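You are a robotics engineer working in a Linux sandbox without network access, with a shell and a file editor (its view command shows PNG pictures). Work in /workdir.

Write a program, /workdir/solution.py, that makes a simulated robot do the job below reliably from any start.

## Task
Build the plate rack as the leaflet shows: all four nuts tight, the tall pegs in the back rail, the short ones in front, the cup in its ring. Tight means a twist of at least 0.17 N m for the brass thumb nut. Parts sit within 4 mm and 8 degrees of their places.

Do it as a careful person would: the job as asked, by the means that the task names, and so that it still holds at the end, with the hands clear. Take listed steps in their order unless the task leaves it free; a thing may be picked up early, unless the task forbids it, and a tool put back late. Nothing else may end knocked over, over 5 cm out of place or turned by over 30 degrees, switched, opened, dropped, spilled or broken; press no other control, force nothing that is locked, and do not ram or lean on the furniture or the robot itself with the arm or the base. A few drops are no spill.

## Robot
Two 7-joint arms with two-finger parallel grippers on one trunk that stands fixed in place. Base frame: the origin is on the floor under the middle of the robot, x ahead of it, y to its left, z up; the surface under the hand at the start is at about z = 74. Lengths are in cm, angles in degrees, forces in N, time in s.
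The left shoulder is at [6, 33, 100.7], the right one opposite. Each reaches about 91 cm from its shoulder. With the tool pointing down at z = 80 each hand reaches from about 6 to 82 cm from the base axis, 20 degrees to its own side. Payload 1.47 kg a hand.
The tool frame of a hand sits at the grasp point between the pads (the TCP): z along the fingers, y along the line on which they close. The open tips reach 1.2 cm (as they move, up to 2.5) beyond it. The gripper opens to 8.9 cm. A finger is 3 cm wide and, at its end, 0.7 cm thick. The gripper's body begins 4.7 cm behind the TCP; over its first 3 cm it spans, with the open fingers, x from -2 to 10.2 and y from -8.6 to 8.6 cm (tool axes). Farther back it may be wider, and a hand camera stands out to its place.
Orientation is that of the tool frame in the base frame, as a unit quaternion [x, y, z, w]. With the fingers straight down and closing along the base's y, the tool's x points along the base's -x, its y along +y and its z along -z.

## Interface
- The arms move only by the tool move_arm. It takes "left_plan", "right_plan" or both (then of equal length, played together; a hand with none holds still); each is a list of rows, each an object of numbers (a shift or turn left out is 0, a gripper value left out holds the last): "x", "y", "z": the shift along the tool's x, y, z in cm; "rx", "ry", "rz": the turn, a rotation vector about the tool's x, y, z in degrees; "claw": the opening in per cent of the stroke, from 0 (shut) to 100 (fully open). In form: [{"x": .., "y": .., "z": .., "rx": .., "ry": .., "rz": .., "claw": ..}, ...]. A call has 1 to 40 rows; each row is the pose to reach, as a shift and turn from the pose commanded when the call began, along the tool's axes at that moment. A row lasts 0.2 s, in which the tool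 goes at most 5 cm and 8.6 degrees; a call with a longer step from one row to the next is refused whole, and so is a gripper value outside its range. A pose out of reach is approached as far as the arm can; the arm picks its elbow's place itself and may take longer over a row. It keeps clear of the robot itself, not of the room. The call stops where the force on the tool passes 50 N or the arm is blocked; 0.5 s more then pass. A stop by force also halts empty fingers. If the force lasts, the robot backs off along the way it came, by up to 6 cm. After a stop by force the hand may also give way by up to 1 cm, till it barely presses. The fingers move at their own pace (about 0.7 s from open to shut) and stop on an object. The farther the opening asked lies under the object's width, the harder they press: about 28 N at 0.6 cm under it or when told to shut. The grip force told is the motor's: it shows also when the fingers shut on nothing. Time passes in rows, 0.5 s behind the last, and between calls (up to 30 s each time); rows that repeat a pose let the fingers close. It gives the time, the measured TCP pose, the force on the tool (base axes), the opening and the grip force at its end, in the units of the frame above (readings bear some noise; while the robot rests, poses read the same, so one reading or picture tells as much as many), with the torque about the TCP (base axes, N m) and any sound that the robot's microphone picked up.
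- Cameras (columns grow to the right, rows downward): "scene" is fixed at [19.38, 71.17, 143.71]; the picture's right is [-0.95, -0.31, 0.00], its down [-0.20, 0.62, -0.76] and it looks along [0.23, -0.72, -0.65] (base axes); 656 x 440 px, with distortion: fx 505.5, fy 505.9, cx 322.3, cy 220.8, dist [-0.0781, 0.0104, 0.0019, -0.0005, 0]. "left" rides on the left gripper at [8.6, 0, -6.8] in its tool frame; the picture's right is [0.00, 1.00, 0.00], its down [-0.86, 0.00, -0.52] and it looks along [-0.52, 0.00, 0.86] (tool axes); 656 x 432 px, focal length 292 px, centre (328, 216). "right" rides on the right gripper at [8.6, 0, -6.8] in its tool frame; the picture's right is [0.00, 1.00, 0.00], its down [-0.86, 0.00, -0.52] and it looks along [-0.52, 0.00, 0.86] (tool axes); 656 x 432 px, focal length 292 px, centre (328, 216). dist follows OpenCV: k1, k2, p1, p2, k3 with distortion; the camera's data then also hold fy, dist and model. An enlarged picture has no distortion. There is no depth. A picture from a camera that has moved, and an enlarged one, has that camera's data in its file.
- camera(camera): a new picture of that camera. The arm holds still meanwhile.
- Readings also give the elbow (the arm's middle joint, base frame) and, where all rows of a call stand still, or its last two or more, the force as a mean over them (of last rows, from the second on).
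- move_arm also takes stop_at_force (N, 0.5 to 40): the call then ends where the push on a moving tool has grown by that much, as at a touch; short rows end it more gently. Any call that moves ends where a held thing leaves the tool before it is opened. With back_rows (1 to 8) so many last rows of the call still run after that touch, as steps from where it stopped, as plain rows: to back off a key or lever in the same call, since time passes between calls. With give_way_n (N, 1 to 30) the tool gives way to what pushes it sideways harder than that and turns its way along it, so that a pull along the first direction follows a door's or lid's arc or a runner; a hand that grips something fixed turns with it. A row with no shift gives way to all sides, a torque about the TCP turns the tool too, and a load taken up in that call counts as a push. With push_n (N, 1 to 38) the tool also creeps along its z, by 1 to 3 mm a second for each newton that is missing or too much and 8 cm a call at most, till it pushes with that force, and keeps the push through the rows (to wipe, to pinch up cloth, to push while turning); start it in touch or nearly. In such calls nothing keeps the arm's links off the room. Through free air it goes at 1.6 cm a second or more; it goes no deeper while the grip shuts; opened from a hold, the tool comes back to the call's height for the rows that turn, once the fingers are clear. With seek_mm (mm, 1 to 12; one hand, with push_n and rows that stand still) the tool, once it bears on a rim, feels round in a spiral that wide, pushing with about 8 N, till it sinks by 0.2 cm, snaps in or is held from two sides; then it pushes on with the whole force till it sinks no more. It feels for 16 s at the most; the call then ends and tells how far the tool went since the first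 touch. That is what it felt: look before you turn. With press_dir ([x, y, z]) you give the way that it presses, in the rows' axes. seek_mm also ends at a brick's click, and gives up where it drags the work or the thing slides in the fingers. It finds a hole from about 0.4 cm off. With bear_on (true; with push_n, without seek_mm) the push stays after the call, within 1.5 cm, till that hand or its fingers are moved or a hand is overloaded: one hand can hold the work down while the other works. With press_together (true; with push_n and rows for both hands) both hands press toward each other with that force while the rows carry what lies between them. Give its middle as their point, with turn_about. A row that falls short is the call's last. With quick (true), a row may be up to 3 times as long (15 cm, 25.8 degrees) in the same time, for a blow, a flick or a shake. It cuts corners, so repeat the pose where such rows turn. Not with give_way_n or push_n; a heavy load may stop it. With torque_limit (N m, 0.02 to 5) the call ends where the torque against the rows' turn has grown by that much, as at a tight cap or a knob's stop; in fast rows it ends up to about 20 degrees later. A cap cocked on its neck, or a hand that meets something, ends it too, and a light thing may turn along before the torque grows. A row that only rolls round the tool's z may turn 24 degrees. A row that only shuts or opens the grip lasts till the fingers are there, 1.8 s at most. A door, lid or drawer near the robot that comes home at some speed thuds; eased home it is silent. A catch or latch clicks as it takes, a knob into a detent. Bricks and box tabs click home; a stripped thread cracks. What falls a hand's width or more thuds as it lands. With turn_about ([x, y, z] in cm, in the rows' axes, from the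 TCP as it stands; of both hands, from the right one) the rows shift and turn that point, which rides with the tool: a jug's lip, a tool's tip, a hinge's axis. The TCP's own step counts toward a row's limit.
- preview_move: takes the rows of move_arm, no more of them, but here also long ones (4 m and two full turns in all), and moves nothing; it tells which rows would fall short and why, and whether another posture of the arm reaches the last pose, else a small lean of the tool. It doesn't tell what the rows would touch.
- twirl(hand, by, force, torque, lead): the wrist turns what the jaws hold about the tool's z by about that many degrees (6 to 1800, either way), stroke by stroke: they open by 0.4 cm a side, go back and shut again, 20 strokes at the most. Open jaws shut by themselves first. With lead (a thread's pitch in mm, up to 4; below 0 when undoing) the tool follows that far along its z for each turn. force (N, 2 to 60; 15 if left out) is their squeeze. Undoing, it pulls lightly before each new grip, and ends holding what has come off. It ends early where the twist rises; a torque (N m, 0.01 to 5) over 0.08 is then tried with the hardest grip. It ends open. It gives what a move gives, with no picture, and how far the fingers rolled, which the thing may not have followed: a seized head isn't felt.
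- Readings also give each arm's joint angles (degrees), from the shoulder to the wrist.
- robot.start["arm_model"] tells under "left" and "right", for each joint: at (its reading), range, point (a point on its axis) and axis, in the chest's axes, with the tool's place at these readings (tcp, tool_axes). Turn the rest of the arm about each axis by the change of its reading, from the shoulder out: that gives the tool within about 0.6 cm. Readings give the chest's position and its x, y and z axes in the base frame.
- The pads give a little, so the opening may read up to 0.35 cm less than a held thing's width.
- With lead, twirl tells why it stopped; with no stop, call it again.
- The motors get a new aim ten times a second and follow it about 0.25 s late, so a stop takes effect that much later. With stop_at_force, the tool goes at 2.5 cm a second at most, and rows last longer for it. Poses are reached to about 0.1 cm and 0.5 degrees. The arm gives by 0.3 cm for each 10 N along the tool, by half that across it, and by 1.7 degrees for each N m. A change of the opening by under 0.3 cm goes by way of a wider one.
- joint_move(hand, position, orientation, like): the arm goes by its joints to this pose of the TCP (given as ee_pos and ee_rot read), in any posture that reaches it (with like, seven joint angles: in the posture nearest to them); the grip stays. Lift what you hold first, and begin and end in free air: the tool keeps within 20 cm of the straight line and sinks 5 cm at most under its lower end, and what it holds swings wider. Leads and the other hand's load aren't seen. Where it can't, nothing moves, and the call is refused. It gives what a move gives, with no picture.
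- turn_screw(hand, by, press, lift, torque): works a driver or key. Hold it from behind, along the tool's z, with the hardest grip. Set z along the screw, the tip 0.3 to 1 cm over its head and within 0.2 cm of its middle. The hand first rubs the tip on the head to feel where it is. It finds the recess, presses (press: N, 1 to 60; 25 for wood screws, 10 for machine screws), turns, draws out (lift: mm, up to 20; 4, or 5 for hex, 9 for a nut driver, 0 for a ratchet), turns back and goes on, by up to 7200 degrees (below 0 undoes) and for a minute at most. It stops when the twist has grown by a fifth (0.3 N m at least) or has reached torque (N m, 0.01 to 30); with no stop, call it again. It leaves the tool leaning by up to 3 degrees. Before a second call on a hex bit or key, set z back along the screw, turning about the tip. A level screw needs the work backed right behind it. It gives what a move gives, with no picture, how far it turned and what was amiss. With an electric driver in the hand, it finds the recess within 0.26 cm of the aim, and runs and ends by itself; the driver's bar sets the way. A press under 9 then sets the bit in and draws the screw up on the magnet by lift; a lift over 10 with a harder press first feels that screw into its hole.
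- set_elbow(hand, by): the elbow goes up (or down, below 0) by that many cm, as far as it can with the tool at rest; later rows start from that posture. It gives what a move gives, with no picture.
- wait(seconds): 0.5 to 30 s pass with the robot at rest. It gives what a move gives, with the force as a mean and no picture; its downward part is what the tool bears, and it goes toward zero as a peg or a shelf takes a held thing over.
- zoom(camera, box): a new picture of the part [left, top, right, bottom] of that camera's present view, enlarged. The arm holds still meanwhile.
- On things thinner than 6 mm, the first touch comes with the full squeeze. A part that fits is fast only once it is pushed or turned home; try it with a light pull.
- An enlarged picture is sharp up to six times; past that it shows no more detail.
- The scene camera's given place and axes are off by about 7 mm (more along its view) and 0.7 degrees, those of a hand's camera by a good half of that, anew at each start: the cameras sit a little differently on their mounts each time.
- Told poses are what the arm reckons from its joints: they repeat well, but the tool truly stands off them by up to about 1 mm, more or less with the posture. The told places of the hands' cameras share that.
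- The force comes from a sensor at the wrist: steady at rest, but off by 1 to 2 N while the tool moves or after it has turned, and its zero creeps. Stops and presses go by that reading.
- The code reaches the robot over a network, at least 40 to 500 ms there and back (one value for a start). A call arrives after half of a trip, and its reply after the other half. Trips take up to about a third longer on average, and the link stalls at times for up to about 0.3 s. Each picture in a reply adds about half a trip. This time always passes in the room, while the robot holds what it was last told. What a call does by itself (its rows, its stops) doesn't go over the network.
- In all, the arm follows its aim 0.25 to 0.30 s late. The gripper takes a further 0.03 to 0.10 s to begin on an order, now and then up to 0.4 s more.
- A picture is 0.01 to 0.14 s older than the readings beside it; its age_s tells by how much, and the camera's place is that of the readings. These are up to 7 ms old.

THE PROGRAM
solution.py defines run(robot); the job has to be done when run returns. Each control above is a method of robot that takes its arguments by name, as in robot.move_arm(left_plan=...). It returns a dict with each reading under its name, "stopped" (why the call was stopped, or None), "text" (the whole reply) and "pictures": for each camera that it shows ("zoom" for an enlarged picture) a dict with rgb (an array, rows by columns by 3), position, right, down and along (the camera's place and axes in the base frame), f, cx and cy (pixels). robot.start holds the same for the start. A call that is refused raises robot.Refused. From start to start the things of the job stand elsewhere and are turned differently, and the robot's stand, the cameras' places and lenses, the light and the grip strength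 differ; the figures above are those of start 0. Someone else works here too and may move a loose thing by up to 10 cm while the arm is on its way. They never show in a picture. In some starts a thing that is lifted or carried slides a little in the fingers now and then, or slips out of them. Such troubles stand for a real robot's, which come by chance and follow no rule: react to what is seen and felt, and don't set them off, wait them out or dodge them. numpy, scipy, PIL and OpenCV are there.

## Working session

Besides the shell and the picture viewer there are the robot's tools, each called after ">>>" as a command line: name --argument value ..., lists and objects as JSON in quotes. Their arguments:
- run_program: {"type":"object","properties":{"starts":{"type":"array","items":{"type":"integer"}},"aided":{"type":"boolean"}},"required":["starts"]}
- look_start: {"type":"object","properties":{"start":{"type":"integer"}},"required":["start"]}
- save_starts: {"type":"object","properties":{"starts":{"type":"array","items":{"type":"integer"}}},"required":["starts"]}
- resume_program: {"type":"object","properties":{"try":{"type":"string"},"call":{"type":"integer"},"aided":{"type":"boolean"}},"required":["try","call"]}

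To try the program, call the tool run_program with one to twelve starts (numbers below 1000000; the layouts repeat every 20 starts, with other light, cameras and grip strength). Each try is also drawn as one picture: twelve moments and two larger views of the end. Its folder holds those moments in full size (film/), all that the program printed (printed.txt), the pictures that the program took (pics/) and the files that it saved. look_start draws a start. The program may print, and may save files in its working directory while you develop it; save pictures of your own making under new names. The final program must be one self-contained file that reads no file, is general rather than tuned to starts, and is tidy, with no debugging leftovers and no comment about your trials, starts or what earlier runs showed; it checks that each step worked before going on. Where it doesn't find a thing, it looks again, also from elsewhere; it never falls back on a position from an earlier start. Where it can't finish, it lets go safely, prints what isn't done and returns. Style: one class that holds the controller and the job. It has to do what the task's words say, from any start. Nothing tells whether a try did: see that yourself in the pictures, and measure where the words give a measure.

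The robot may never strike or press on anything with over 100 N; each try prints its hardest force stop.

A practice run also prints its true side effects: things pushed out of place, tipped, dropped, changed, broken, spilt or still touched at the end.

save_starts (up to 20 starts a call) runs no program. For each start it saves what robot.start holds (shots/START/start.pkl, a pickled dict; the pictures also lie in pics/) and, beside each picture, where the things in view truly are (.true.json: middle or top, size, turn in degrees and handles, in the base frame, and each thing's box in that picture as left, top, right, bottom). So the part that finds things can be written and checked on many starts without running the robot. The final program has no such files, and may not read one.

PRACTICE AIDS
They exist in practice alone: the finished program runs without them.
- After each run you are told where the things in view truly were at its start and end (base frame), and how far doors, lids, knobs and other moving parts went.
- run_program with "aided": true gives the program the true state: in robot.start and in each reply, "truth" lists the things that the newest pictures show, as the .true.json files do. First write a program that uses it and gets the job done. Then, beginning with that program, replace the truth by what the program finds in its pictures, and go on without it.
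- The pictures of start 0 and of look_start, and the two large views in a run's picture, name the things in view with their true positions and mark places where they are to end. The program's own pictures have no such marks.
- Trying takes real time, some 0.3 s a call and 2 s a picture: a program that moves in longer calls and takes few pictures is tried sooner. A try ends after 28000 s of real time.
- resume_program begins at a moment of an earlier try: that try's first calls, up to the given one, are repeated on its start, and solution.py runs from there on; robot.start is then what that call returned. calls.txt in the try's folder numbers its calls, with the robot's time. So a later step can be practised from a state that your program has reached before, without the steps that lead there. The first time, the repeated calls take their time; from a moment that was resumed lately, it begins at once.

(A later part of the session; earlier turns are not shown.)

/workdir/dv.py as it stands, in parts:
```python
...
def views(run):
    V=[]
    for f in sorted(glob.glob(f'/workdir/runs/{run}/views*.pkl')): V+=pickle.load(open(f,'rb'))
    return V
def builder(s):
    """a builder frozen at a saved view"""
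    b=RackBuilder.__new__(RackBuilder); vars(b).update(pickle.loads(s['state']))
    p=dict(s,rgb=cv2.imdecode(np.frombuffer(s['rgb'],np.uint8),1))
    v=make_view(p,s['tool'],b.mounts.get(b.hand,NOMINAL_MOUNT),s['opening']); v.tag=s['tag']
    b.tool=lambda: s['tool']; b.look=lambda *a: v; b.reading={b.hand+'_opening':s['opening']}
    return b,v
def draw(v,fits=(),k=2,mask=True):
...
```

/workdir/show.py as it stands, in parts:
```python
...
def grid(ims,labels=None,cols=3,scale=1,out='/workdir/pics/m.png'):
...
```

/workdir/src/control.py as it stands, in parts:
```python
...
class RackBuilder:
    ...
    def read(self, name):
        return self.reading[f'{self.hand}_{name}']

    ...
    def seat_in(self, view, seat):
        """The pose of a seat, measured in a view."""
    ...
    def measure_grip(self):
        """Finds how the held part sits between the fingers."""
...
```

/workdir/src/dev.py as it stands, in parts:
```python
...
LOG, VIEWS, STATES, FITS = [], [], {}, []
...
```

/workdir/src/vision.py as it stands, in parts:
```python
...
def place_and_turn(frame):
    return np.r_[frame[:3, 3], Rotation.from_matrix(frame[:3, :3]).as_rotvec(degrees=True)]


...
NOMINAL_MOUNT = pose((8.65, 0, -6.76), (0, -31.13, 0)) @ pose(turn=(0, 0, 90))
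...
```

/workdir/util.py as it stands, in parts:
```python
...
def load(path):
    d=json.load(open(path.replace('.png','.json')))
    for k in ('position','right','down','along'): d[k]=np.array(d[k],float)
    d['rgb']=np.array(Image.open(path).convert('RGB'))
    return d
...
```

```bash
cd /workdir && sed -n 298,424p src/control.py; cat src/dev.py mk.py ed.py dv.py show.py lay.py
```

```text
            box = np.r_[middle - half, middle + half].round().astype(int).tolist()
            picture = self.robot.zoom(camera=self.hand, box=box)['pictures']['zoom']
        return make_view(picture, self.tool(), mount, self.read('opening'))

    def unhidden(self, view, kind, frame):
        """The view without what the held part and other things hide of this part."""
        view = Record(**{**vars(view), 'clear': view.clear.copy()})
        top, eye = frame[2, 3] + SIZE[kind][2], view.camera[:2, 3]
        things = self.others(kind, frame) + ([(self.held.kind, view.tool @ self.held.grip)] if self.held else [])
        for other, at in things:
            higher = at[2, 3] + SIZE[other][2] - top
            nearer = norm(at[:2, 3] - eye) < norm(frame[:2, 3] - eye)
            if (higher > .3 or kind in PEGS and other in PEGS and nearer) and (kind, other) != ('board', 'stud'):
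                cover(view, apply(at, hull(other) * (1 + .4 / np.array(SIZE[other])) - (0, 0, .2)))
        return view

    def view_from_above(self, place, distance, yaw=None):
        """Takes the camera to where it looks down on a place, with the given yaw if that comes easily."""
        obstacles, choices = self.obstacles(), []
        for roll, tilt in product(range(-120, 121, 20), (0, 15, 30, 45)):
            stance = np.r_[0, 0, 0, self.bearing(place) + roll, tilt]
            stance[:3] = place[:3] - apply(tool_pose(stance) @ NOMINAL_MOUNT, (0, -.2 * distance, distance))
            wish = abs(stance[3] - self.stance[3]) / 150 if yaw is None else abs(wrap(stance[3] - yaw)) / 25
            choices.append((self.strain(stance, STROKE, obstacles) + wish + ((tilt - 20) / 30) ** 2, stance))
        self.travel(min(choices, key=lambda choice: choice[0])[1], None if self.held else STROKE)
        return self.look()

    def take_stock(self, view, kinds):
        """Brings the known loose parts up to date with a view; tells which were seen."""
        seen = []
        for kind in kinds:
            found = detect(view, kind) or detect(view, kind, TABLE + BOARD_TOP)
            fitted = [(self.board @ seat.local)[:2, 3] for seat in self.seats if seat.done and seat.kind == kind]
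            found = [frame for frame in found if all(norm(frame[:2, 3] - place) > 2 for place in fitted)]
            hidden = [frame for frame in self.loose[kind]
                      if not shown(view, project(view, apply(frame, hull(kind)))).all()
                      and all(norm(frame[:2, 3] - other[:2, 3]) > 2 for other in found)]
            self.loose[kind] = found + hidden
            seen += found
            log('stock', kind, [place_and_turn(f)[[0, 1, 2, 5]] for f in found], len(hidden))  #D
        return seen

    def search(self, name, finds, first=()):
        """Looks at the given places, then all over the table, until finds(view) gives something."""
        origin = apply(self.board, (BOARD_MIDDLE, 0, 0)) if self.board is not None else np.array([48, 12, TABLE])
        around = [origin + (x, y, 0) for x, y in ((-13, 0), (0, 0), (-13, 25), (4, 27), (-13, -22), (3, -27), (-13, -38))]
        around.sort(key=lambda place: norm(place - (first[0] if len(first) else origin)))
        for distance, turn in ((30 if self.mounts else 38, None), (25 if self.mounts else 38, -70)):
            for place in list(first) + around:
                found = finds(self.view_from_above(place, distance, turn and self.bearing(place) + turn))
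                if len(found):
                    return found
        raise RuntimeError(f'no {name} is to be seen')

    def find_board(self):
        known = [] if self.board is None else [apply(self.board, (BOARD_MIDDLE, 0, 0))]
        self.board = self.search('board', lambda view: self.boards_in(view), known)[0]

    def boards_in(self, view):
        """Poses of the board in a view, reckoning with what has been fitted onto it."""
        before, results = self.board, []
        for self.board in guesses(view, 'board', TABLE):
            freedom = upright_freedom('board', 0 if self.hand in self.mounts else 1)
            results.append(fit(self.unhidden(view, 'board', self.board), 'board', self.board, freedom))
        self.board = before
        results.sort(key=lambda result: -result.share)
        return [pose((*result.pose[:2, 3], TABLE), (0, 0, heading(result.pose[:, 0])))
                for result in results if convincing('board', result, .3)]

    def find_stand(self):
        """Finds the pegs' stand, and which of its rows holds the tall ones."""
        def stands_in(view):
            found = detect(view, 'stand')[:1]
            found += [frame @ pose(turn=(0, 0, 180)) for frame in found]
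            if self.stand is not None:
                return sorted(found, key=lambda frame: -frame[:, 0] @ self.stand[:, 0])
            return sorted(found, key=lambda frame: -sum(
                fit(view, kind, frame @ pose((slot, STAND_ROWS[kind], STAND_FLOOR)), (.1, .1, 0, 0, 0, 0), (.2,)).share
                for kind in PEGS for slot in STAND_SLOTS))

        likely = apply(self.board, (BOARD_MIDDLE + 28, 0, 0)) if self.stand is None else self.stand[:3, 3]
        self.stand = self.search('peg stand', stands_in, [likely])[0]
        log('stand', place_and_turn(self.stand))  #D

    def calibrate(self, rails):
        """Finds how the working hand's camera truly sits, from the rails' holes seen from several sides."""
        middle = np.mean([rail[:3, 3] for rail in rails], axis=0) + (0, 0, SIZE['rail'][2])
        rolls = (-90, 0, 90) if self.wrist_roll() < 0 else (90, 0, -90)
        views = [self.view_from_above(middle, distance, self.bearing(middle) + roll)
                 for roll, distance in zip(rolls, (21, 32, 21))]
        mount = NOMINAL_MOUNT
        for freedom in ((1, 1, 1, 0, 1, 3), (1, 1, 0, 0, 0, 3)):
            sightings = []
            for view, (number, rail) in product(views, enumerate(rails)):
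                view.camera = view.tool @ mount
                result = fit(self.unhidden(view, 'rail', rail), 'rail', rail, freedom, (1, .6, .3, .15, .1))
                if convincing('rail', result, .25):
                    sightings.append((view, number, result.match))
            if len({id(view) for view, _, _ in sightings}) < len(views):
                raise LookupError('the rails were not seen well enough to check the camera by')
            mount, rails, scatter = refine_mount(mount, sightings, rails)
            log('mount', self.hand, place_and_turn(inv(NOMINAL_MOUNT) @ mount), scatter, len(sightings))  #D
        if scatter > .08:
            raise LookupError('the views of the rails do not agree')
        self.mounts[self.hand] = mount

    def survey(self):
        """Finds the board, the leaflet and the loose parts, and checks the left camera."""
        self.use('left')
        self.board = (self.boards_in(self.look()) or [None])[0]
        self.find_board()
        for calibrated in (False, True):
            middle = apply(self.board, (BOARD_MIDDLE, 0, 0))
            view = self.view_from_above(middle - (3, -4, 0), 39, 0)
            self.board = (self.boards_in(view) or [self.board])[0]
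            self.leaflet = (detect(view, 'leaflet') or
                            self.search('leaflet', lambda view: detect(view, 'leaflet'), [middle + (5, 0, 0)]))[0]
            log('board', place_and_turn(self.board), 'leaflet', place_and_turn(self.leaflet))  #D
            if not calibrated:
                self.loose['cup'] = detect(view, 'cup', TABLE, 1)
                self.calibrate(detect(view, 'rail', TABLE, 1) or
                               self.search('rail', lambda view: detect(view, 'rail', TABLE, 1)))
        self.take_stock(view, ('bearer', 'rail', 'nut', 'cup'))
        self.take_stock(self.view_from_above(middle + (-6, 26, 0), 33, 75), ('bearer', 'rail', 'cup'))

    def seat_in(self, view, seat):
        """The pose of a seat, measured in a view."""


import pickle, base64, traceback, zlib
np.set_printoptions(linewidth=250, suppress=True, precision=2)
LOG, VIEWS, STATES, FITS = [], [], {}, []
def log(*a):
    LOG.append(' '.join(' '.join(f'{x:.3g}' if isinstance(x, float) else str(x) for x in a).replace('array', '').replace('[ ', '[').split()).replace(' ]', ']').replace('[ ', '['))
class Spy:
    def __init__(s, r): s.r = r; s.start = r.start; s.Refused = r.Refused; s.n = 0
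    def __getattr__(s, name):
        def f(**k):
            r = getattr(s.r, name)(**k); s.n += 1; h = s.b.hand
            if name in ('camera', 'zoom'):
                p = list(r['pictures'].values())[0]; b = s.b
                VIEWS.append(dict(p, rgb=cv2.imencode('.png', p['rgb'])[1].tobytes(), tool=b.tool(), opening=b.read('opening'), hand=h, truth=r.get('truth'),
                                  tag=traceback.extract_stack()[-3].name, state=b.state()))
                log(f'#{s.n} V{len(VIEWS)-1}', VIEWS[-1]['tag'], round(p['f'] / 292, 1))
            else:
                rows = k.get(h + '_plan', [])
                T = pose(r[h + '_ee_pos'], Rotation.from_quat(r[h + '_ee_rot']).as_rotvec(degrees=True))
                ang = np.array([heading((-T[1, 1], T[0, 1])), heading((-T[2, 2], T[2, 0])), np.degrees(T[2, 1])])
                log(f'#{s.n} t{r["time"]}', h[0], name.replace('move_arm', 'mv'), len(rows) or '', {a: v for a, v in k.items() if 'plan' not in a and a not in ('hand', 'press_dir')} or '',
                    np.array(r[h + '_ee_pos']), ang.round(1), *(('F', np.array(r[h + '_ft_force']), 'M', np.array(r[h + '_moment'])) if len(k) > 1 and 'elbow' not in name else ()), f"o{r[h + '_opening']}",
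                    'J', round(r[h + '_joint angles'][6]), 'ez', round(r[h + '_elbow'][2]), (r['stopped'] or '').replace("; the commanded pose now lies on the row's line, as far along as the tool got", ' LINE').replace('the force on the tool changed by as much as was asked', 'FORCE').replace('; the commanded pose is now the measured one', ' MEAS').replace(' (left hand)', '').replace(' (right hand)', ''),
                    {a: v for a, v in r.items() if any(w in a for w in ('sound', 'rolled', 'strokes', 'touch', 'heard'))} or '')
            return r
        return f
class Dev(RackBuilder):
    def state(self):
        return pickle.dumps({k: v for k, v in vars(self).items() if k not in ('robot', 'reading')})
    def checkpoint(self):
        n = sum(s.done for s in self.seats)
        STATES[n] = (self.robot.n, self.state(), {k: v for k, v in self.reading.items() if k not in ('pictures', 'truth', 'text')})
        log('==== SEAT', n, 'call', self.robot.n)
        if n >= STOP_AT: raise RuntimeError('dev stop')
def run(robot):
    spy = Spy(robot)
    if RESUME:
        n, state, reading = pickle.loads(zlib.decompress(base64.b64decode(RESUME)))
        blank = dict(rgb=np.zeros((432, 656, 3), np.uint8), f=292., cx=328., cy=216.)
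        spy.start = {**reading, 'pictures': {'left': blank, 'right': blank}}; spy.n = n
    b = spy.b = Dev(spy)
    if RESUME: vars(b).update(pickle.loads(state))
    try:
        EXPERIMENT(b) if 'EXPERIMENT' in globals() else b.build()
    except Exception:
        print(traceback.format_exc()[-900:]); log(traceback.format_exc())
    finally:
        open('log.txt', 'w').write('\n'.join(LOG) + '\n'); pickle.dump(STATES, open('states.pkl', 'wb'))
        for i in range(0, len(VIEWS), 20): pickle.dump(VIEWS[i:i + 20], open(f'views{i:03}.pkl', 'wb'))
"""mk.py [stop=N] [resume=RUN:SEAT] [exp=file]"""
import sys,pickle,base64,zlib,glob
o=dict(a.split('=') for a in sys.argv[1:])
s=open('src/vision.py').read()+open('src/control.py').read()+open('src/dev.py').read()
r=None
if 'resume' in o:
    run,n=o['resume'].split(':'); d=glob.glob(f'runs/{run}*')[0]; st=pickle.load(open(d+'/states.pkl','rb'))[int(n)]
    r=base64.b64encode(zlib.compress(pickle.dumps(st))); print('resume',d,'call',st[0])
s+=f"\nRESUME = {r!r}\nSTOP_AT = {o.get('stop',99)}\n"
if 'exp' in o: s+=open(o['exp']).read()
open('solution.py','w').write(s)
def edit(path,*pairs):
    s=open('/workdir/src/'+path+'.py').read()
    for a,b in pairs:
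        if isinstance(a,tuple):
            i=s.index(a[0]);j=s.index(a[1],i+1);s=s[:i]+b+s[j:]
        else:
            assert s.count(a)==1,(s.count(a),a)
            s=s.replace(a,b)
    open('/workdir/src/'+path+'.py','w').write(s)
import pickle,time,glob,sys
exec(open('/workdir/src/vision.py').read()+open('/workdir/src/control.py').read())
from show import shots, grid
from lay import truth
np.set_printoptions(linewidth=200,suppress=True,precision=2)
def log(*a): print(*(f'{x:.3f}' if isinstance(x,float) else x for x in a))
def views(run):
    V=[]
    for f in sorted(glob.glob(f'/workdir/runs/{run}/views*.pkl')): V+=pickle.load(open(f,'rb'))
    return V
def builder(s):
    """a builder frozen at a saved view"""
    b=RackBuilder.__new__(RackBuilder); vars(b).update(pickle.loads(s['state']))
    p=dict(s,rgb=cv2.imdecode(np.frombuffer(s['rgb'],np.uint8),1))
    v=make_view(p,s['tool'],b.mounts.get(b.hand,NOMINAL_MOUNT),s['opening']); v.tag=s['tag']
    b.tool=lambda: s['tool']; b.look=lambda *a: v; b.reading={b.hand+'_opening':s['opening']}
    return b,v
def draw(v,fits=(),k=2,mask=True):
    im=v.rgb.copy()
    if mask: im[v.clear==0]=im[v.clear==0]*.8+(0,0,70)
    im=cv2.resize(im,None,fx=k,fy=k,interpolation=cv2.INTER_CUBIC).clip(0,255).astype('u1')
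    for f in fits:
        m=f.match
        if m is None: continue
        for p,g in zip(project(v,apply(f.pose,m.points)),m.good):
            cv2.circle(im,tuple(int(x) for x in (p+.5)*k),2,(0,255,0) if g else (255,0,255),-1)
    return im
def tpose(o):
    n=o['name'];c=o['centre']
    if 'board' in n: return 'board',pose((c[0],c[1],74),(0,0,o['yaw']))@pose((-4,0,0))
    if 'bearer' in n: return 'bearer',pose((c[0],c[1],c[2]-1),(0,0,o['yaw']+90))
    for k in ('rail','cup','nut','tall peg','short peg'):
        if k in n: return k,pose((c[0],c[1],c[2]-SIZE[k][2]/2),(0,0,o['yaw']))
    return n,None
_fit=fit; FITS=[]
def fit(view,*a,**k):
    r=_fit(view,*a,**k); FITS.append((view,a[0],r)); return r
if __name__=='__main__':
    V=views(sys.argv[1]); idx=[i for a in sys.argv[4:] for i in range(int(a.split('-')[0]),min(len(V),int(a.split('-')[-1])+1))]
    grid([builder(V[i])[1].rgb for i in idx],[f"{i} {V[i]['tag']}" for i in idx],int(sys.argv[2]),float(sys.argv[3]))
import sys,pickle,numpy as np,cv2,glob
from PIL import Image, ImageDraw
def shots(run):
    f=glob.glob(f'/workdir/runs/{run}*/shots.pkl')[0]
    S=pickle.load(open(f,'rb'))
    for s in S:
        if isinstance(s['rgb'],bytes): s['rgb']=cv2.imdecode(np.frombuffer(s['rgb'],np.uint8),1)
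    return S
def grid(ims,labels=None,cols=3,scale=1,out='/workdir/pics/m.png'):
    ims=[Image.fromarray(np.clip(i,0,255).astype(np.uint8)).convert('RGB') for i in ims]
    w=max(i.width for i in ims);h=max(i.height for i in ims)
    W=Image.new('RGB',(w*cols,h*((len(ims)+cols-1)//cols)))
    for k,i in enumerate(ims): W.paste(i,((k%cols)*w,(k//cols)*h))
    if scale!=1: W=W.resize((int(W.width*scale),int(W.height*scale)),Image.LANCZOS)
    d=ImageDraw.Draw(W)
    if labels:
        for k,l in enumerate(labels): d.text(((k%cols)*w*scale+3,(k//cols)*h*scale+3),str(l),fill=(0,255,0))
    W.save(out)
if __name__=='__main__':
    S=shots(sys.argv[1]); cols=int(sys.argv[2]); sc=float(sys.argv[3])
    idx=[]
    for a in sys.argv[4:]:
        if a[0].isdigit():
            idx+=list(range(int(a.split('-')[0]),min(len(S),int(a.split('-')[-1])+1)))
        else: idx+=[i for i,s in enumerate(S) if s['tag'].startswith(a)]
    grid([S[i]['rgb'] for i in idx],[f"{i} {S[i]['tag']}" for i in idx],cols,sc)
import pickle,numpy as np,json,cv2
def truth(i):
    T={}
    for c in ('scene','left','right'):
        t=json.load(open(f'/workdir/shots/{i%20}/pics/000_{c}.true.json'))
        for o in (t if isinstance(t,list) else t['things']):
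            p=o['centre']
            T[(o['name'],tuple(p))]=o
    return list(T.values())
if __name__=='__main__':
    print(open('/workdir/shots/0/pics/000_left.true.json').read()[:900])
```

```bash
cd /workdir && ls runs/010_start21 runs/010_start20 | head -60; cut -c1-230 runs/010_start21/log.txt | tail -75
```

```text
runs/010_start20:
calls.txt
film
film.png
log.txt
pics
printed.txt
solution.py
states.pkl
views000.pkl

runs/010_start21:
calls.txt
film
film.png
log.txt
pics
printed.txt
solution.py
states.pkl
views000.pkl
views020.pkl
views040.pkl
views060.pkl
views080.pkl
views100.pkl
#164 V67 over_seat 1
#165 t308.9 l mv 11 [45.99 24.86 95.68] [73.9 15.1 -0.2] o2.57 J 100 ez 130
#166 V68 view_from_above 1
#167 t312.2 l mv 10 [50.73 11.68 84.57] [88. 9.7 -0.1] o2.57 J 128 ez 127
#168 V69 measure_grip 4.1
grip nut change [-0. 0. -0. 0. 0. 0.] 1 0.821
#169 V70 over_seat 1
#170 t315.2 l mv 9 [45.42 20.9 95.8] [68.5 14.9 -0.2] o2.57 J 99 ez 130
#171 V71 view_from_above 1
TROUBLE the place for the nut is not to be seen
#172 t318.4 l mv 10 [50.61 8.09 84.58] [88. 9.5 0.1] o2.57 J 132 ez 126
#173 V72 measure_grip 4.1
grip nut change [-0. -0. 0.01 -0. 0.15 0.] 1 0.821
#174 V73 over_seat 1
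#175 t321.5 l mv 9 [44.96 17.34 95.75] [63.6 15. -0.] o2.57 J 99 ez 130
#176 V74 view_from_above 1
#177 t323.7 l mv 5 [45.08 17.36 95.74] [63.6 15. -0.] o2.57 J 99 ez 130
#178 V75 view_from_above 1
#179 t326.6 l mv 8 [31.57 17.66 95.74] [56.6 15.2 -0.1] o2.57 J 96 ez 128
#180 V76 view_from_above 1
#181 t329.8 l mv 10 [30.27 -2.95 95.68] [29.4 15.2 0.2] o2.57 J 98 ez 130
#182 V77 view_from_above 1
#183 t332.9 l mv 9 [46.61 -8.51 95.67] [38.4 14.9 0.1] o2.57 J 103 ez 126
#184 V78 view_from_above 1
#185 t338.1 l mv 20 [47.63 45.49 95.76] [38.4 15.1 -0.2] o2.57 J 33 ez 130
#186 V79 view_from_above 1
#187 t341.6 l mv 11 [43.43 42.63 84.68] [87.8 10.1 -0.] o2.57 J 90 ez 130
#188 V80 measure_grip 4.1
grip nut change [0. -0. -0. 0. -0.01 0.] 1 0.821
#189 V81 over_seat 1
#190 t345.0 l mv 11 [45.59 21.12 95.76] [69. 15.1 -0.1] o2.57 J 99 ez 130
#191 V82 view_from_above 1
#192 t348.2 l mv 10 [50.61 8.1 84.62] [88.1 9.8 0.2] o2.57 J 133 ez 126
#193 V83 measure_grip 4.1
grip nut change [-0. -0. 0. -0. 0.09 -0.] 1 0.821
#194 V84 over_seat 1
#195 t351.2 l mv 9 [45.06 17.42 95.73] [63.8 15. 0.] o2.57 J 98 ez 130
#196 V85 view_from_above 1
#197 t353.5 l mv 5 [45.06 17.42 95.73] [63.8 15. 0.] o2.57 J 98 ez 130
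#198 V86 view_from_above 1
#199 t356.4 l mv 8 [31.73 17.68 95.7] [56.9 15. -0.1] o2.57 J 93 ez 128
#200 V87 view_from_above 1
#201 t359.7 l mv 10 [30.34 -2.98 95.81] [29.3 14.9 0.2] o2.57 J 96 ez 130
#202 V88 view_from_above 1
#203 t362.9 l mv 9 [46.76 -8.47 95.72] [38.3 14.8 -0.1] o2.57 J 103 ez 125
#204 V89 view_from_above 1
#205 t368.1 l mv 20 [47.73 45.55 95.72] [38.3 15. -0.] o2.57 J 31 ez 130
#206 V90 view_from_above 1
TROUBLE the place for the nut is not to be seen
#207 t371.6 l mv 11 [43.36 42.56 84.62] [87.6 9.8 0.] o2.57 J 89 ez 130
#208 V91 measure_grip 4.1
grip nut change [0. -0. -0. 0. -0.02 0.] 1 0.821
#209 V92 over_seat 1
#210 t375.0 l mv 11 [45.56 21.08 95.71] [68.9 14.9 -0.1] o2.57 J 98 ez 130
#211 V93 view_from_above 1
#212 t378.2 l mv 10 [50.56 8.11 84.61] [87.9 10.1 0.3] o2.57 J 134 ez 126
#213 V94 measure_grip 4.1
grip nut change [-0.01 -0. 0. -0. 0.06 0.] 1 0.821
#214 V95 over_seat 1
#215 t381.2 l mv 9 [45.05 17.39 95.69] [63.7 14.9 -0.2] o2.57 J 98 ez 130
#216 V96 view_from_above 1
#217 t383.5 l mv 5 [45.05 17.39 95.69] [63.8 14.9 -0.2] o2.57 J 98 ez 130
#218 V97 view_from_above 1
#219 t386.3 l mv 8 [31.56 17.65 95.72] [56.9 14.8 -0.1] o2.57 J 91 ez 127
#220 V98 view_from_above 1
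#221 t389.6 l mv 10 [30.29 -2.99 95.73] [29.4 15.2 0.2] o2.57 J 96 ez 130
#222 V99 view_from_above 1
#223 t392.6 l mv 9 [46.61 -8.44 95.66] [38.3 15.2 -0.2] o2.57 J 105 ez 125
#224 V100 view_from_above 1
#225 t397.8 l mv 20 [47.6 45.48 95.7] [38.8 15.1 -0.] o2.57 J 31 ez 130
#226 V101 view_from_above 1
#227 t401.0 l mv 16 [60.25 27.44 88.94] [70.6 12. 4.9] o2.57 J 93 ez 128 stopped in row 10: the force on the tool passed its limit at 63 N (the readings are from after the stop) MEAS
TROUBLE the arm was held up on its way (stopped in row 10 (left hand): the force on the tool passed its limit at 63 N (the readings are from after the stop); the commanded pose is now the measured one)
#228 t403.5 l mv 9 [60.6 27.31 104.01] [70.4 12. 4.3] o2.57 J 86 ez 129
#229 t407.6 l mv 17 [31.96 59.94 106.34] [46.2 -0.2 -0.7] o2.57 J 8 ez 130
```

```bash
cd /workdir && cut -c1-210 runs/010_start21/log.txt | head -175 | tail -160
```

```text
mount left [0.01 -0.27 0.56 0.3 0.02 0.07] 0.0204 6
mount left [0.01 -0.27 0.56 0.3 0.01 0.1] 0.0204 6
#15 t38.0 l mv 15 [40.77 29.38 104.88] [-6.2 14.7 0.2] o8.87 J -24 ez 124
#16 V6 view_from_above 1
board [47.36 28.87 74. -0. -0. -91.3] leaflet [57.33 24.5 74. 0. 0. -89.57]
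stock bearer [([33.64, 54.41, 74. , -150.12]), ([59.15, 53.76, 74. , 173.71])] 0
stock rail [([27.22, 23.19, 74. , 97.94]), ([36.24, 35.42, 74. , -89.41])] 0
stock nut [([34.52, 16.96, 74. , 0.]), ([31.45, 1.01, 74. , 0.])] 0
stock cup [([28.42, 41.86, 74. , 0.])] 0
#17 t44.1 l mv 14 [39.48 47.43 98.72] [67.1 14.9 -0.] o8.87 J 26 ez 125
#18 V7 view_from_above 1
stock bearer [([33.64, 54.34, 74. , -150.13]), ([59.11, 53.71, 74. , -6.2])] 0
stock rail [([36.25, 35.4 , 74. , 90.62])] 1
stock cup [([28.47, 41.8 , 74. , 0.])] 0
==== SEAT 0 call 18
plan bearer left 0.233 [33.64 54.34 76.85 29.87 0.] [47.1 17.68 78.05 -1.3 0.] 0
#19 t48.4 l mv 10 [33.63 54.32 83.33] [29.9 0.2 0.3] o3.28 J -17 ez 130
#20 V8 look_closely 1
#21 t50.3 l mv 5 [33.64 54.33 78.94] [29.9 0.2 0.3] o3.28 J -11 ez 130
#22 t52.6 l mv 8 {'stop_at_force': 7} [33.55 54.28 76.82] [29.9 0.2 0.3] F [0. -0.4 0.4] M [0.06 0. 0.] o3.28 J -6 ez 130
#23 t53.9 l mv 2 [33.58 54.3 76.82] [30. 0.1 0.] o2.4 J -5 ez 130
#24 t58.6 l mv 20 [47.17 21.08 84.51] [-1.1 0.1 -0.] o2.4 J 26 ez 129
#25 V9 measure_grip 1.3
grip bearer change [-0.06 -0.03 0.02 0. -0.02 -0.05] 0.966 0.724
#26 V10 over_seat 1
#27 t61.2 l mv 7 [47.22 17.71 82.55] [-1.1 0.1 -0.] o2.4 J 36 ez 128
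bring [-0.02 0.01 0.04] 0
#28 t63.4 l mv 30 {'stop_at_force': 6} [47.2 17.69 82.26] [-1.1 0.1 -0.] F [-0.1 0.1 0.1] M [-0.02 -0.02 0.] o2.4 J 37 ez 128 stopped in row 7: FORCE LINE
gap bearer 4.27 [-0. -0.03]
#29 t68.9 l mv 3 {'push_n': 8, 'seek_mm': 3} [47.1 17.72 78.01] [-1. 0. 0.1] F [-0.4 0.3 1.3] M [-0.03 -0.03 0.] o2.4 J 43 ez 126 stopped in row 3: it sank and bears again, or is held from two sides MEAS {'the 
gap after seek bearer 0.0213 [-0.11 -0.01]
#30 V11 measure_grip 1.3
grip bearer change [-0.01 -0. -0.01 0. -0.08 -0.04] 0.944 0.293
TROUBLE the bearer does not sit in the fingers as it should
#31 t71.3 l mv 7 [47.23 21.09 84.55] [-1. 0. 0.1] o2.4 J 24 ez 129
#32 V12 measure_grip 1.3
grip bearer change [-0.01 -0. 0. 0. -0.15 -0.03] 0.956 0.732
#33 V13 over_seat 1
#34 t73.9 l mv 7 [47.26 17.69 82.57] [-1. 0. 0.1] o2.4 J 35 ez 128
bring [-0.06 0.05 0.02] 0
#35 t75.0 l mv 2 [47.2 17.81 82.59] [-1. 0. 0.1] o2.4 J 35 ez 128
bring [0. -0.07 0.] 0
#36 t76.0 l mv 2 [47.14 17.66 82.57] [-1. 0. 0.1] o2.4 J 35 ez 128
bring [0.06 0.08 0.02] 0
#37 t77.1 l mv 2 [47.19 17.81 82.67] [-1. 0. 0.1] o2.4 J 35 ez 128
#38 t81.0 l mv 30 {'stop_at_force': 6} [47.23 17.71 80.93] [-1. 0. 0.1] F [-0.6 -0.6 0.3] M [0.09 -0.07 0.] o2.4 J 38 ez 128 stopped in row 16: FORCE LINE
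gap bearer 2.94 [0.03 -0.03]
#39 t87.6 l mv 3 {'push_n': 8, 'seek_mm': 3} [47.19 17.63 78.03] [-1.3 0.1 -0.2] F [-0.4 -0.4 0.2] M [0. -0.06 0.02] o2.4 J 42 ez 126 stopped in row 3: it sank and bears again, or is held from two sides MEAS {'
gap after seek bearer 0.0379 [-0. -0.1]
#40 V14 measure_grip 1.3
grip bearer change [-0. 0. 0.01 -0. 0.07 -0.03] 1 0.293
TROUBLE the bearer does not sit in the fingers as it should
#41 t89.9 l mv 7 [47.26 21.15 84.48] [-1.3 -0.1 0.] o2.4 J 23 ez 129
#42 V15 measure_grip 1.3
grip bearer change [0. -0. 0.01 0. 0.01 -0.03] 0.966 0.724
#43 V16 over_seat 1
#44 t92.5 l mv 7 [47.2 17.73 82.58] [-1.3 -0.1 0.] o2.4 J 34 ez 128
bring [-0.01 -0.02 0.] 0
#45 t96.3 l mv 30 {'stop_at_force': 6} [47.24 17.73 80.97] [-1.3 -0. -0.] F [-0.1 -0.2 0.6] M [0.03 -0.01 -0.01] o2.4 J 37 ez 128 stopped in row 15: FORCE LINE
gap bearer 2.99 [0.06 0.02]
#46 t101.8 l mv 3 {'push_n': 8, 'seek_mm': 3} [47.08 17.66 78.02] [-1.4 0. 0.] F [-0.5 0.1 0.5] M [0.03 -0.05 0.] o2.4 J 41 ez 127 stopped in row 3: it sank and bears again, or is held from two sides MEAS {'the
gap after seek bearer 0.0363 [-0.1 -0.05]
#47 V17 measure_grip 1.3
grip bearer change [-0.01 0. -0. 0. 0.05 -0.] 1 0.293
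TROUBLE the bearer does not sit in the fingers as it should
#48 t104.2 l mv 7 [47.23 21.1 84.51] [-1. -0.1 0.1] o2.4 J 22 ez 130
#49 V18 measure_grip 1.3
grip bearer change [0. 0. 0. 0. -0.03 0.01] 0.966 0.724
#50 V19 over_seat 1
#51 t106.8 l mv 7 [47.27 17.74 82.57] [-1. -0.1 0.1] o2.4 J 34 ez 128
bring [-0.06 -0.02 0.] 0
#52 t108.0 l mv 2 [47.2 17.72 82.55] [-1. -0.1 0.1] o2.4 J 34 ez 128
bring [0.01 0. 0.02] 0
#53 t111.7 l mv 30 {'stop_at_force': 6} [47.19 17.71 80.89] [-1. -0.2 0.1] F [-0.1 0.2 -0.8] M [-0.04 -0.02 0.01] o2.4 J 37 ez 128 stopped in row 15: FORCE LINE
gap bearer 2.92 [-0.02 -0.01]
#54 t130.6 l mv 3 {'push_n': 8, 'seek_mm': 3} [46.76 17.48 77.9] [-3. 0.4 0.4] F [-1.5 0.7 8.6] M [0.01 -0.06 0.4] o2.4 J 38 ez 127 {'the left tool went since the first touch': [-0.45, -0.22, -0.12]}
gap after seek bearer -0.0709 [-0.43 -0.26]
#55 V20 measure_grip 1.3
grip bearer change [-0.05 -0.01 0.09 0. 0.49 0.16] 0.923 0.423
gap seen bearer 0.0216 [-0.48 -0.26]
#56 t133.0 l mv 2 [46.74 17.48 77.9] [-2.9 0.4 0.4] o3.32 J 39 ez 127
#57 t134.9 l mv 6 [46.69 17.56 81.98] [-3.9 0.2 0.5] o3.32 J 30 ez 128
#58 V21 check_seated 1.2
seated bearer [-0.25 -0.24 0.15 0. 0.43 -1.37] 0.775 0.567
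==== SEAT 1 call 58
plan bearer left 1.85 [57.12 53.92 77.17 -6.2 16.] [45.67 40.13 78.37 -1.29 16.] -2
#59 t139.1 l mv 16 [57.14 53.84 83.65] [-6.1 15.7 -0.] o3.32 J -23 ez 126
#60 V22 look_closely 1
#61 t141.1 l mv 5 [57.07 53.93 79.2] [-6.1 15.7 -0.] o3.32 J -20 ez 124
#62 t143.4 l mv 8 {'stop_at_force': 7} [57.01 53.85 77.17] [-6.1 15.7 -0.] F [-0.2 0.2 0.9] M [-0.04 0.04 0.] o3.32 J -19 ez 124
#63 t144.8 l mv 2 [57.13 53.92 77.15] [-6.1 15.7 -0.] o2.4 J -19 ez 123
#64 t148.3 l mv 14 [45.56 36.82 84.86] [-1.2 16. 0.1] o2.4 J -38 ez 129
#65 V23 measure_grip 1
grip bearer change [-0.01 -0.03 0.02 -0. -0.43 -0.02] 0.975 0.824
#66 V24 over_seat 1
#67 t151.1 l mv 7 [45.54 39.93 82.9] [-1.8 15.5 0.3] o2.4 J -39 ez 130
bring [0.02 0.04 0.] 0
#68 t157.9 l mv 30 {'stop_at_force': 6} [45.58 39.95 78.37] [-1.7 15.7 0.1] F [-0.7 -0.2 0.3] M [0.01 -0.04 0.] o2.4 J -10 ez 130 stopped in row 30: FORCE LINE
gap bearer 0.073 [0.03 -0.]
#69 V25 measure_grip 1
grip bearer change [-0. -0. 0. -0. 0.01 -0.02] 0.981 0.358
gap seen bearer 0.0734 [0.03 -0.]
#70 t159.5 l mv 2 [45.58 39.95 78.37] [-1.7 15.7 0.1] o3.32 J -10 ez 130
#71 t161.3 l mv 6 [45.58 39.97 82.86] [-1.9 15.6 0.1] o3.32 J -40 ez 130
#72 V26 check_seated 1.1
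seated bearer [0.03 -0.02 0.04 0. -0.06 -0.02] 0.987 0.527
==== SEAT 2 call 72
plan rail left 3.05 [27.49 21.2 76.85 -82.06 0.] [51.26 26.53 79.25 -91.89 0.] 2
#73 t165.4 l mv 15 [27.52 21.22 83.32] [-81.9 0. -0.3] o3.32 J -86 ez 123
#74 V27 look_closely 1
#75 t167.7 l mv 5 [27.53 21.11 78.91] [-81.9 0. -0.3] o3.32 J -78 ez 128
#76 t170.0 l mv 8 {'stop_at_force': 7} [27.54 21.11 76.81] [-81.9 0. -0.3] F [-0.3 0. -0.1] M [0. -0.04 0.01] o3.32 J -76 ez 129
#77 t171.3 l mv 2 [27.54 21.11 76.81] [-81.9 0. -0.3] o2.4 J -76 ez 129
#78 t175.0 l mv 15 [46.94 21.53 84.53] [-91.6 -0. -0.2] o2.4 J -74 ez 130
#79 V28 measure_grip 1
grip rail change [-0.02 -0.03 -0.01 -0. 0.02 -0.06] 0.984 0.612
#80 V29 over_seat 1
#81 t178.0 l mv 9 [51.22 26.44 82.54] [-91.6 -0. -0.2] o2.4 J -76 ez 128
bring [0.01 -0.05 0.05] -0.321
#82 t179.1 l mv 2 [51.22 26.42 82.62] [-92.1 -0. -0.2] o2.4 J -76 ez 129
bring [-0.01 -0.03 -0.03] 0.165
#83 t184.6 l mv 24 {'stop_at_force': 6} [51.26 26.4 79.21] [-92.1 -0.1 -0.2] F [-1.3 -0.2 2.8] M [0. 0.01 0.] o2.4 J -72 ez 127
gap rail 0.0247 [0.05 0.01]
#84 V30 measure_grip 1
grip rail change [-0.03 0. -0.01 -0. 0.12 -0.] 1 0.529
gap seen rail 0.0106 [0.05 0.04]
#85 t186.1 l mv 2 [51.22 26.4 79.03] [-92.1 0. 0.2] o3.25 J -72 ez 127
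#86 t188.0 l mv 6 [51.26 26.32 83.56] [-92.1 0. 0.2] o3.25 J -77 ez 129
#87 V31 check_seated 1
seated rail [0.01 0.01 0.02 0. 0.1 -0.18] 0.975 0.767
==== SEAT 3 call 87
plan rail left 0.121 [36.25 35.4 76.85 90.62 0.] [42.88 28.8 79.25 88. 0.] 0
#88 t193.8 l mv 24 [37.4 34.73 83.72] [76.2 -0.1 0.3] o3.25 J 60 ez 130
#89 t195.5 l mv 5 [36.27 35.47 83.32] [90.4 -0.2 0.1] o3.25 J 70 ez 129
#90 V32 look_closely 1
#91 t197.5 l mv 5 [36.28 35.4 78.96] [90.4 -0.2 0.1] o3.25 J 73 ez 130
#92 t199.8 l mv 8 {'stop_at_force': 7} [36.31 35.4 76.83] [90.4 -0.2 0.1] F [-0.3 -0.5 -0.5] M [0.08 -0.05 0.01] o3.25 J 77 ez 130
#93 t201.2 l mv 2 [36.29 35.41 76.85] [90.7 0.2 0.] o2.4 J 78 ez 130
#94 t203.9 l mv 10 [47.27 33.67 84.55] [88.2 -0. 0.] o2.4 J 88 ez 130
#95 V33 measure_grip 1
grip rail change [-0.03 -0.02 -0.02 -0. 0.29 -0.05] 0.979 0.684
#96 V34 over_seat 1
#97 t207.0 l mv 9 [42.94 28.92 82.59] [88.2 -0. 0.] o2.4 J 89 ez 130
bring [-0.03 -0.02 0.05] -0.222
#98 t208.1 l mv 2 [42.84 28.88 82.68] [87.7 -0. -0.2] o2.4 J 88 ez 130
bring [0.08 0.02 -0.04] 0.263
#99 t209.2 l mv 2 [42.95 28.93 82.64] [87.7 -0. 0.] o2.4 J 88 ez 130
bring [-0.04 -0.03 -0.] 0.264
#100 t210.3 l mv 2 [42.94 28.93 82.62] [88.3 -0. -0.2] o2.4 J 89 ez 130
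#101 t214.1 l mv 24 {'stop_at_force': 6} [42.89 28.87 80.96] [88.3 -0. -0.2] F [0.7 -0.3 -0.3] M [-0.15 0.12 -0.06] o2.4 J 92 ez 130 stopped in row 16: FORCE LINE
gap rail 1.72 [-0.03 -0.03]
#102 t220.2 l mv 3 {'push_n': 8, 'seek_mm': 3} [42.87 28.79 79.22] [88.1 0.6 0.1] F [0.1 -0.3 0.] M [0.08 -0.02 0.] o2.4 J 98 ez 130 stopped in row 3: it sank and bears again, or is held from two sides MEAS {'t
gap after seek rail -0.0189 [-0.04 -0.08]
#103 V35 measure_grip 1
grip rail change [-0.01 -0.01 0. -0. 0.52 -0.03] 1 0.617
gap seen rail -0.0145 [-0.03 -0.1]
#104 t221.8 l mv 2 [42.87 28.79 79.22] [87.9 0.7 0.1] o3.25 J 98 ez 130
#105 t223.7 l mv 6 [42.9 28.74 83.7] [87.9 0.7 0.1] o3.25 J 88 ez 130
#106 V36 check_seated 1
seated rail [0.05 -0.03 0.02 0. 0.05 -0.11] 0.974 0.757
```

```bash
cd /workdir && cut -c1-210 runs/010_start21/log.txt | sed -n 176,200p; cat > t1.py <<'E'
from dv import *
import dv
V=views('010_start21'); ims=[];L=[]
for i in (39,):
    b,v=builder(V[i]); seat=[s for s in b.seats if not s.done][0]
    FITS.clear(); print(b.seat_in(v,seat))
    for vv,k,r in FITS: ims.append(draw(vv,[r],2)); L.append(f'{i} {k} {r.share:.2f} {r.seen:.2f}')
for run in ('010_start20','010_start35'):
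    V=views(run); i=[i for i,s in enumerate(V) if s['tag']=='measure_grip'][0]
    b,v=builder(V[i]); FITS.clear()
    try: b.measure_grip()
    except LookupError: pass
    vv,k,r=FITS[0]; ims.append(draw(vv,[r],2)); L.append(f'{run} {i} {k} {r.share:.2f} {r.seen:.2f}')
grid(ims,L,2,.65)
E
python3 t1.py; grep -h "grip bearer" runs/010_start20/log.txt runs/010_start35/log.txt
```

```text
==== SEAT 4 call 106
plan nut left 2.18 [34.52 16.96 77.03 45. 8.] [43.33 40.06 81.43 87.95 8.] 0
#107 t226.9 l mv 10 [34.46 17.02 83.54] [44.7 8. -0.1] o3.25 J 67 ez 129
#108 V37 look_closely 2.4
#109 t229.0 l mv 6 [34.56 16.97 78.63] [44.7 8. -0.1] o3.25 J 75 ez 130
#110 t230.9 l mv 6 {'stop_at_force': 7} [34.55 16.94 77.05] [44.7 8. -0.1] F [-0.2 -0.2 -0.6] M [0.04 -0.04 0.] o3.25 J 84 ez 130
#111 t232.2 l mv 2 [34.54 16.95 77.04] [44.7 8. -0.1] o2.57 J 84 ez 130
#112 t235.7 l mv 14 [43.43 42.59 84.79] [87.6 7.9 0.1] o2.57 J 80 ez 130
#113 V38 measure_grip 4.1
grip nut change [-0.02 -0.02 0.03 -0. 0.28 0.] 1 0.821
#114 V39 over_seat 1
#115 t239.1 l mv 11 [45.51 20.87 95.73] [68.8 15.1 0.1] o2.57 J 88 ez 130
#116 V40 view_from_above 1
#117 t242.6 l mv 10 [50.57 8.2 84.64] [87.9 8.6 0.] o2.57 J 145 ez 124
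#118 t244.2 l set_elbow {'by': 25} [50.57 8.2 84.66] [88. 8.4 0.] o2.57 J 128 ez 127
#119 V41 measure_grip 4.1
grip nut change [0.03 -0. 0.03 0. 0.31 -0.] 1 0.821
#120 V42 over_seat 1
#121 t247.3 l mv 9 [45. 17.37 95.67] [63.7 15.1 -0.2] o2.57 J 100 ez 130
#122 V43 view_from_above 1
#123 t249.7 l mv 5 [45.01 17.36 95.66] [63.7 15.1 -0.2] o2.57 J 100 ez 130
#124 V44 view_from_above 1
#125 t252.8 l mv 8 [31.68 17.68 95.68] [56.8 14.9 -0.] o2.57 J 98 ez 128
#126 V45 view_from_above 1
#127 t256.1 l mv 10 [30.32 -3.01 95.73] [29.4 14.9 -0.] o2.57 J 98 ez 130
None
grip bearer change [-0.01  0.04  0.01 -0.   -0.02  0.11] 0.737 0.748
grip bearer change [-0.04 -0.    0.01  0.    0.05 -0.19] 0.832 0.748
grip bearer change [-0.01 0.04 0.01 -0. -0.02 0.11] 0.737 0.748
grip bearer change [-0.01 0.04 0.01 -0. -0.03 0.1] 0.737 0.748
grip bearer change [-0.01 0.04 0.01 -0. -0.02 0.1] 0.726 0.748
grip bearer change [-0.01 0.04 0.01 -0. -0.02 0.1] 0.747 0.748
grip bearer change [-0.01 0.04 0.01 -0. -0.04 0.11] 0.737 0.748
grip bearer change [-0.04 -0. 0.01 0. 0.05 -0.19] 0.832 0.748
grip bearer change [-0.01 -0.01 -0.02 0. 0.03 -0.07] 0.789 0.299
grip bearer change [-0.01 0.01 -0.01 0. 0.04 -0.22] 0.853 0.748
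grip bearer change [-0.04 0.02 0.06 -0. 1.5 -0.27] 1 0.287
grip bearer change [-0.03 0.02 0.08 -0. 1.36 -0.26] 0.897 0.752
grip bearer change [-0.01 0.01 -0.01 0. 0.08 -0.12] 1 0.287
grip bearer change [-0.01 0.01 -0.01 0. 0.12 -0.12] 0.938 0.752
grip bearer change [0. -0. -0. 0. -0.03 -0.03] 1 0.295
grip bearer change [0. 0. 0. -0. -0.04 -0.02] 0.918 0.752
grip bearer change [-0. 0. -0. 0. 0.07 -0.03] 1 0.287
```

View /workdir/pics/m.png

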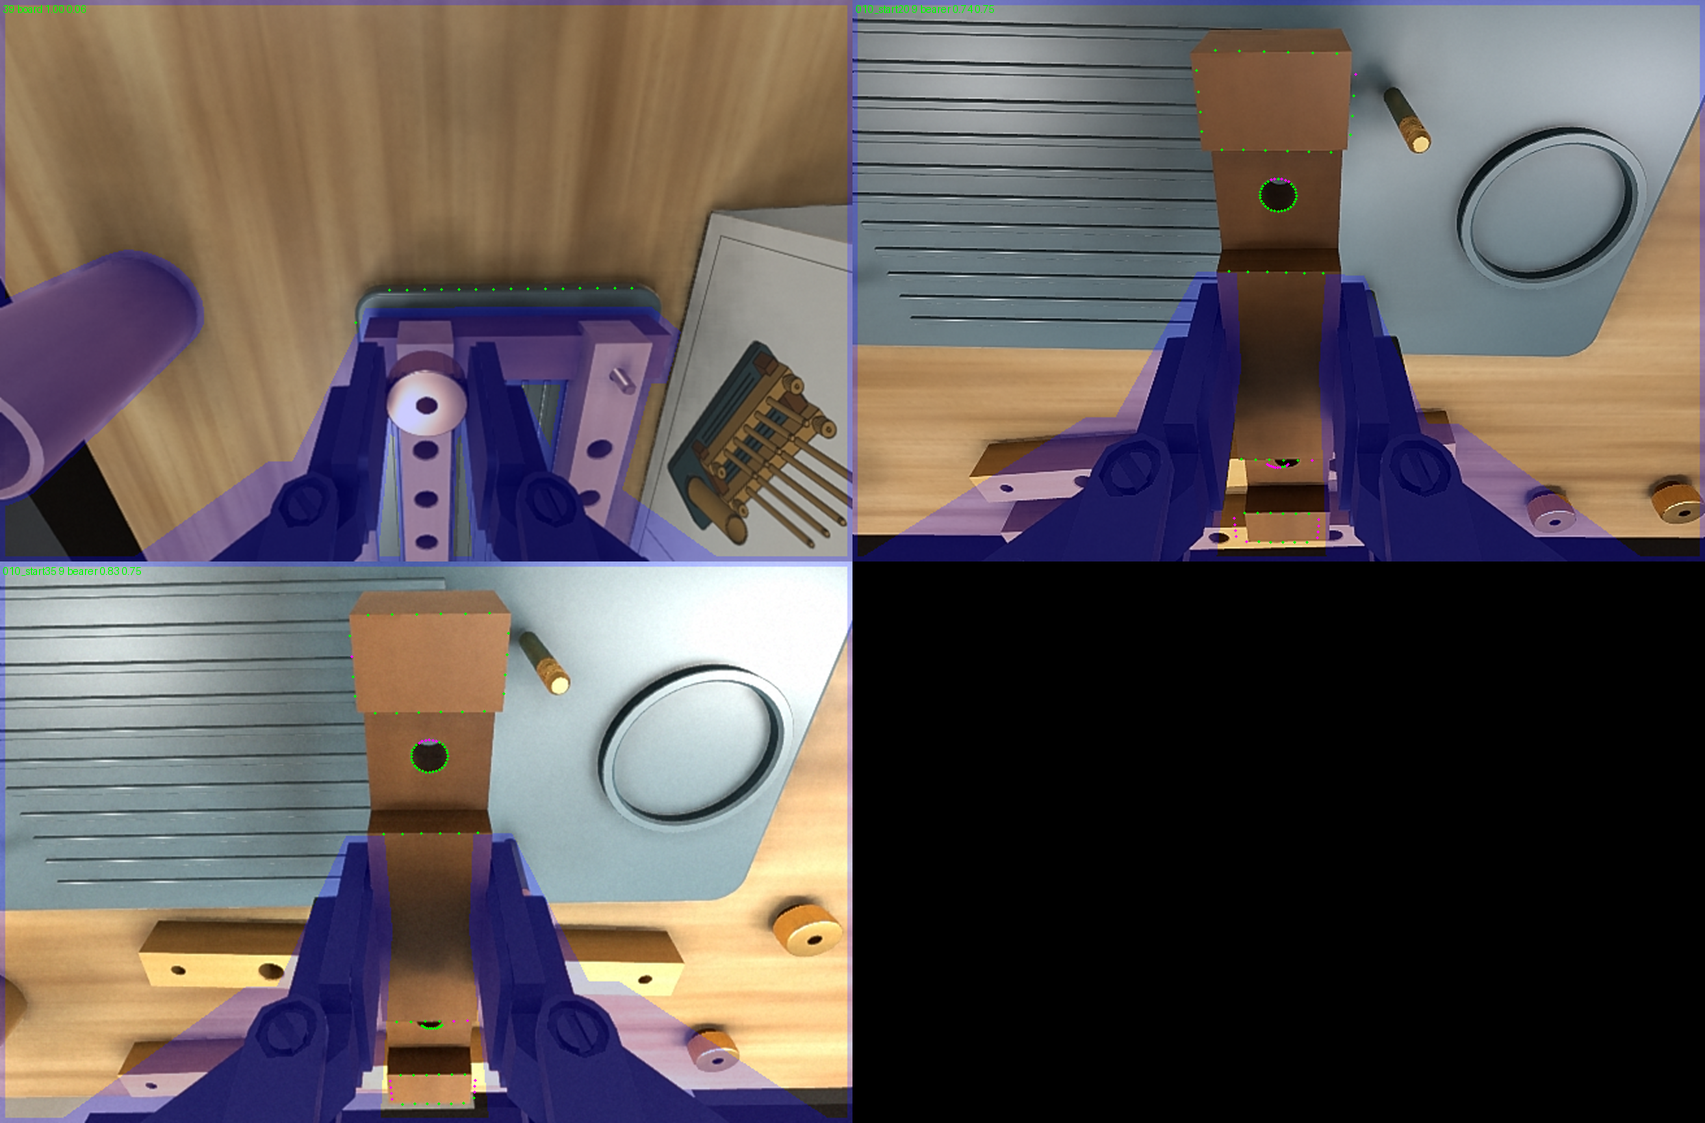

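```bash
cd /workdir && grep -h "^mount" runs/009*/log.txt runs/010*/log.txt; sed -n 5,16p runs/010_start20/log.txt | cut -c1-150; python3 - <<'E'
import pickle,numpy as np
np.set_printoptions(precision=2,suppress=True)
c=pickle.load(open('/workdir/cal008.pkl','rb'))
exec(open('/workdir/src/vision.py').read())
for k,v in c.items():
    m=v if isinstance(v,np.ndarray) else (v[0] if not isinstance(v,dict) else list(v.values())[0])
    try: print(k,place_and_turn(inv(NOMINAL_MOUNT)@m))
    except Exception as e: print(k,type(v),e)
E
```

```text
mount left [ 0.48  0.03  0.24 -0.2  -0.05 -0.35] 0.030 6
mount left [ 0.51  0.01  0.25 -0.19 -0.1  -0.5 ] 0.030 6
mount left [0.26 0.11 0.23 -0.14 0.48 -0.79] 0.0324 6
mount left [0.26 0.11 0.23 -0.15 0.58 -1.31] 0.0323 6
mount left [0.01 -0.27 0.56 0.3 0.02 0.07] 0.0204 6
mount left [0.01 -0.27 0.56 0.3 0.01 0.1] 0.0204 6
mount left [-0.05 0.02 0.26 0.34 -0.31 0.64] 0.0218 6
mount left [-0.05 0.02 0.26 0.34 -0.38 1.] 0.0218 6
#5 V0 survey 1
#6 t15.3 l mv 14 [53.45 8.55 103.83] [-110.9 15.1 0.1] o8.88 J -95 ez 129
#7 V1 view_from_above 1
#8 t20.3 l mv 18 [46.58 9.79 104.84] [-8.6 14.9 0.2] o8.88 J 26 ez 130
#9 V2 view_from_above 1
board [52.94 10.05 74. -0. -0. -90.88] leaflet [45.15 7.69 74. -0. -0. -90.82]
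#10 t24.8 l mv 11 [29.95 3.61 88.59] [36.4 15.1 0.] o8.88 J 103 ez 130
#11 V3 view_from_above 1
#12 t28.5 l mv 15 [31.05 9.11 99.76] [-43.8 15.1 -0.3] o8.88 J 5 ez 127
#13 V4 view_from_above 1
#14 t32.2 l mv 15 [36.47 10.44 88.6] [-123.7 14.9 0.2] o8.88 J -95 ez 130
#15 V5 view_from_above 1
21 [-0.02 -0.32  0.52  0.2   0.14  0.14]
22 [ 0.24  0.09  0.45  0.33  0.1  -0.14]
23 [-0.35  0.12 -0.4   0.93  0.43  0.29]
27 [ 0.07  0.29  0.56  0.1   0.19 -0.3 ]
28 [-0.06 -0.03 -0.06  0.14 -0.03  0.1 ]
29 [ 0.32  0.37 -0.13 -0.08 -0.4  -0.05]
```

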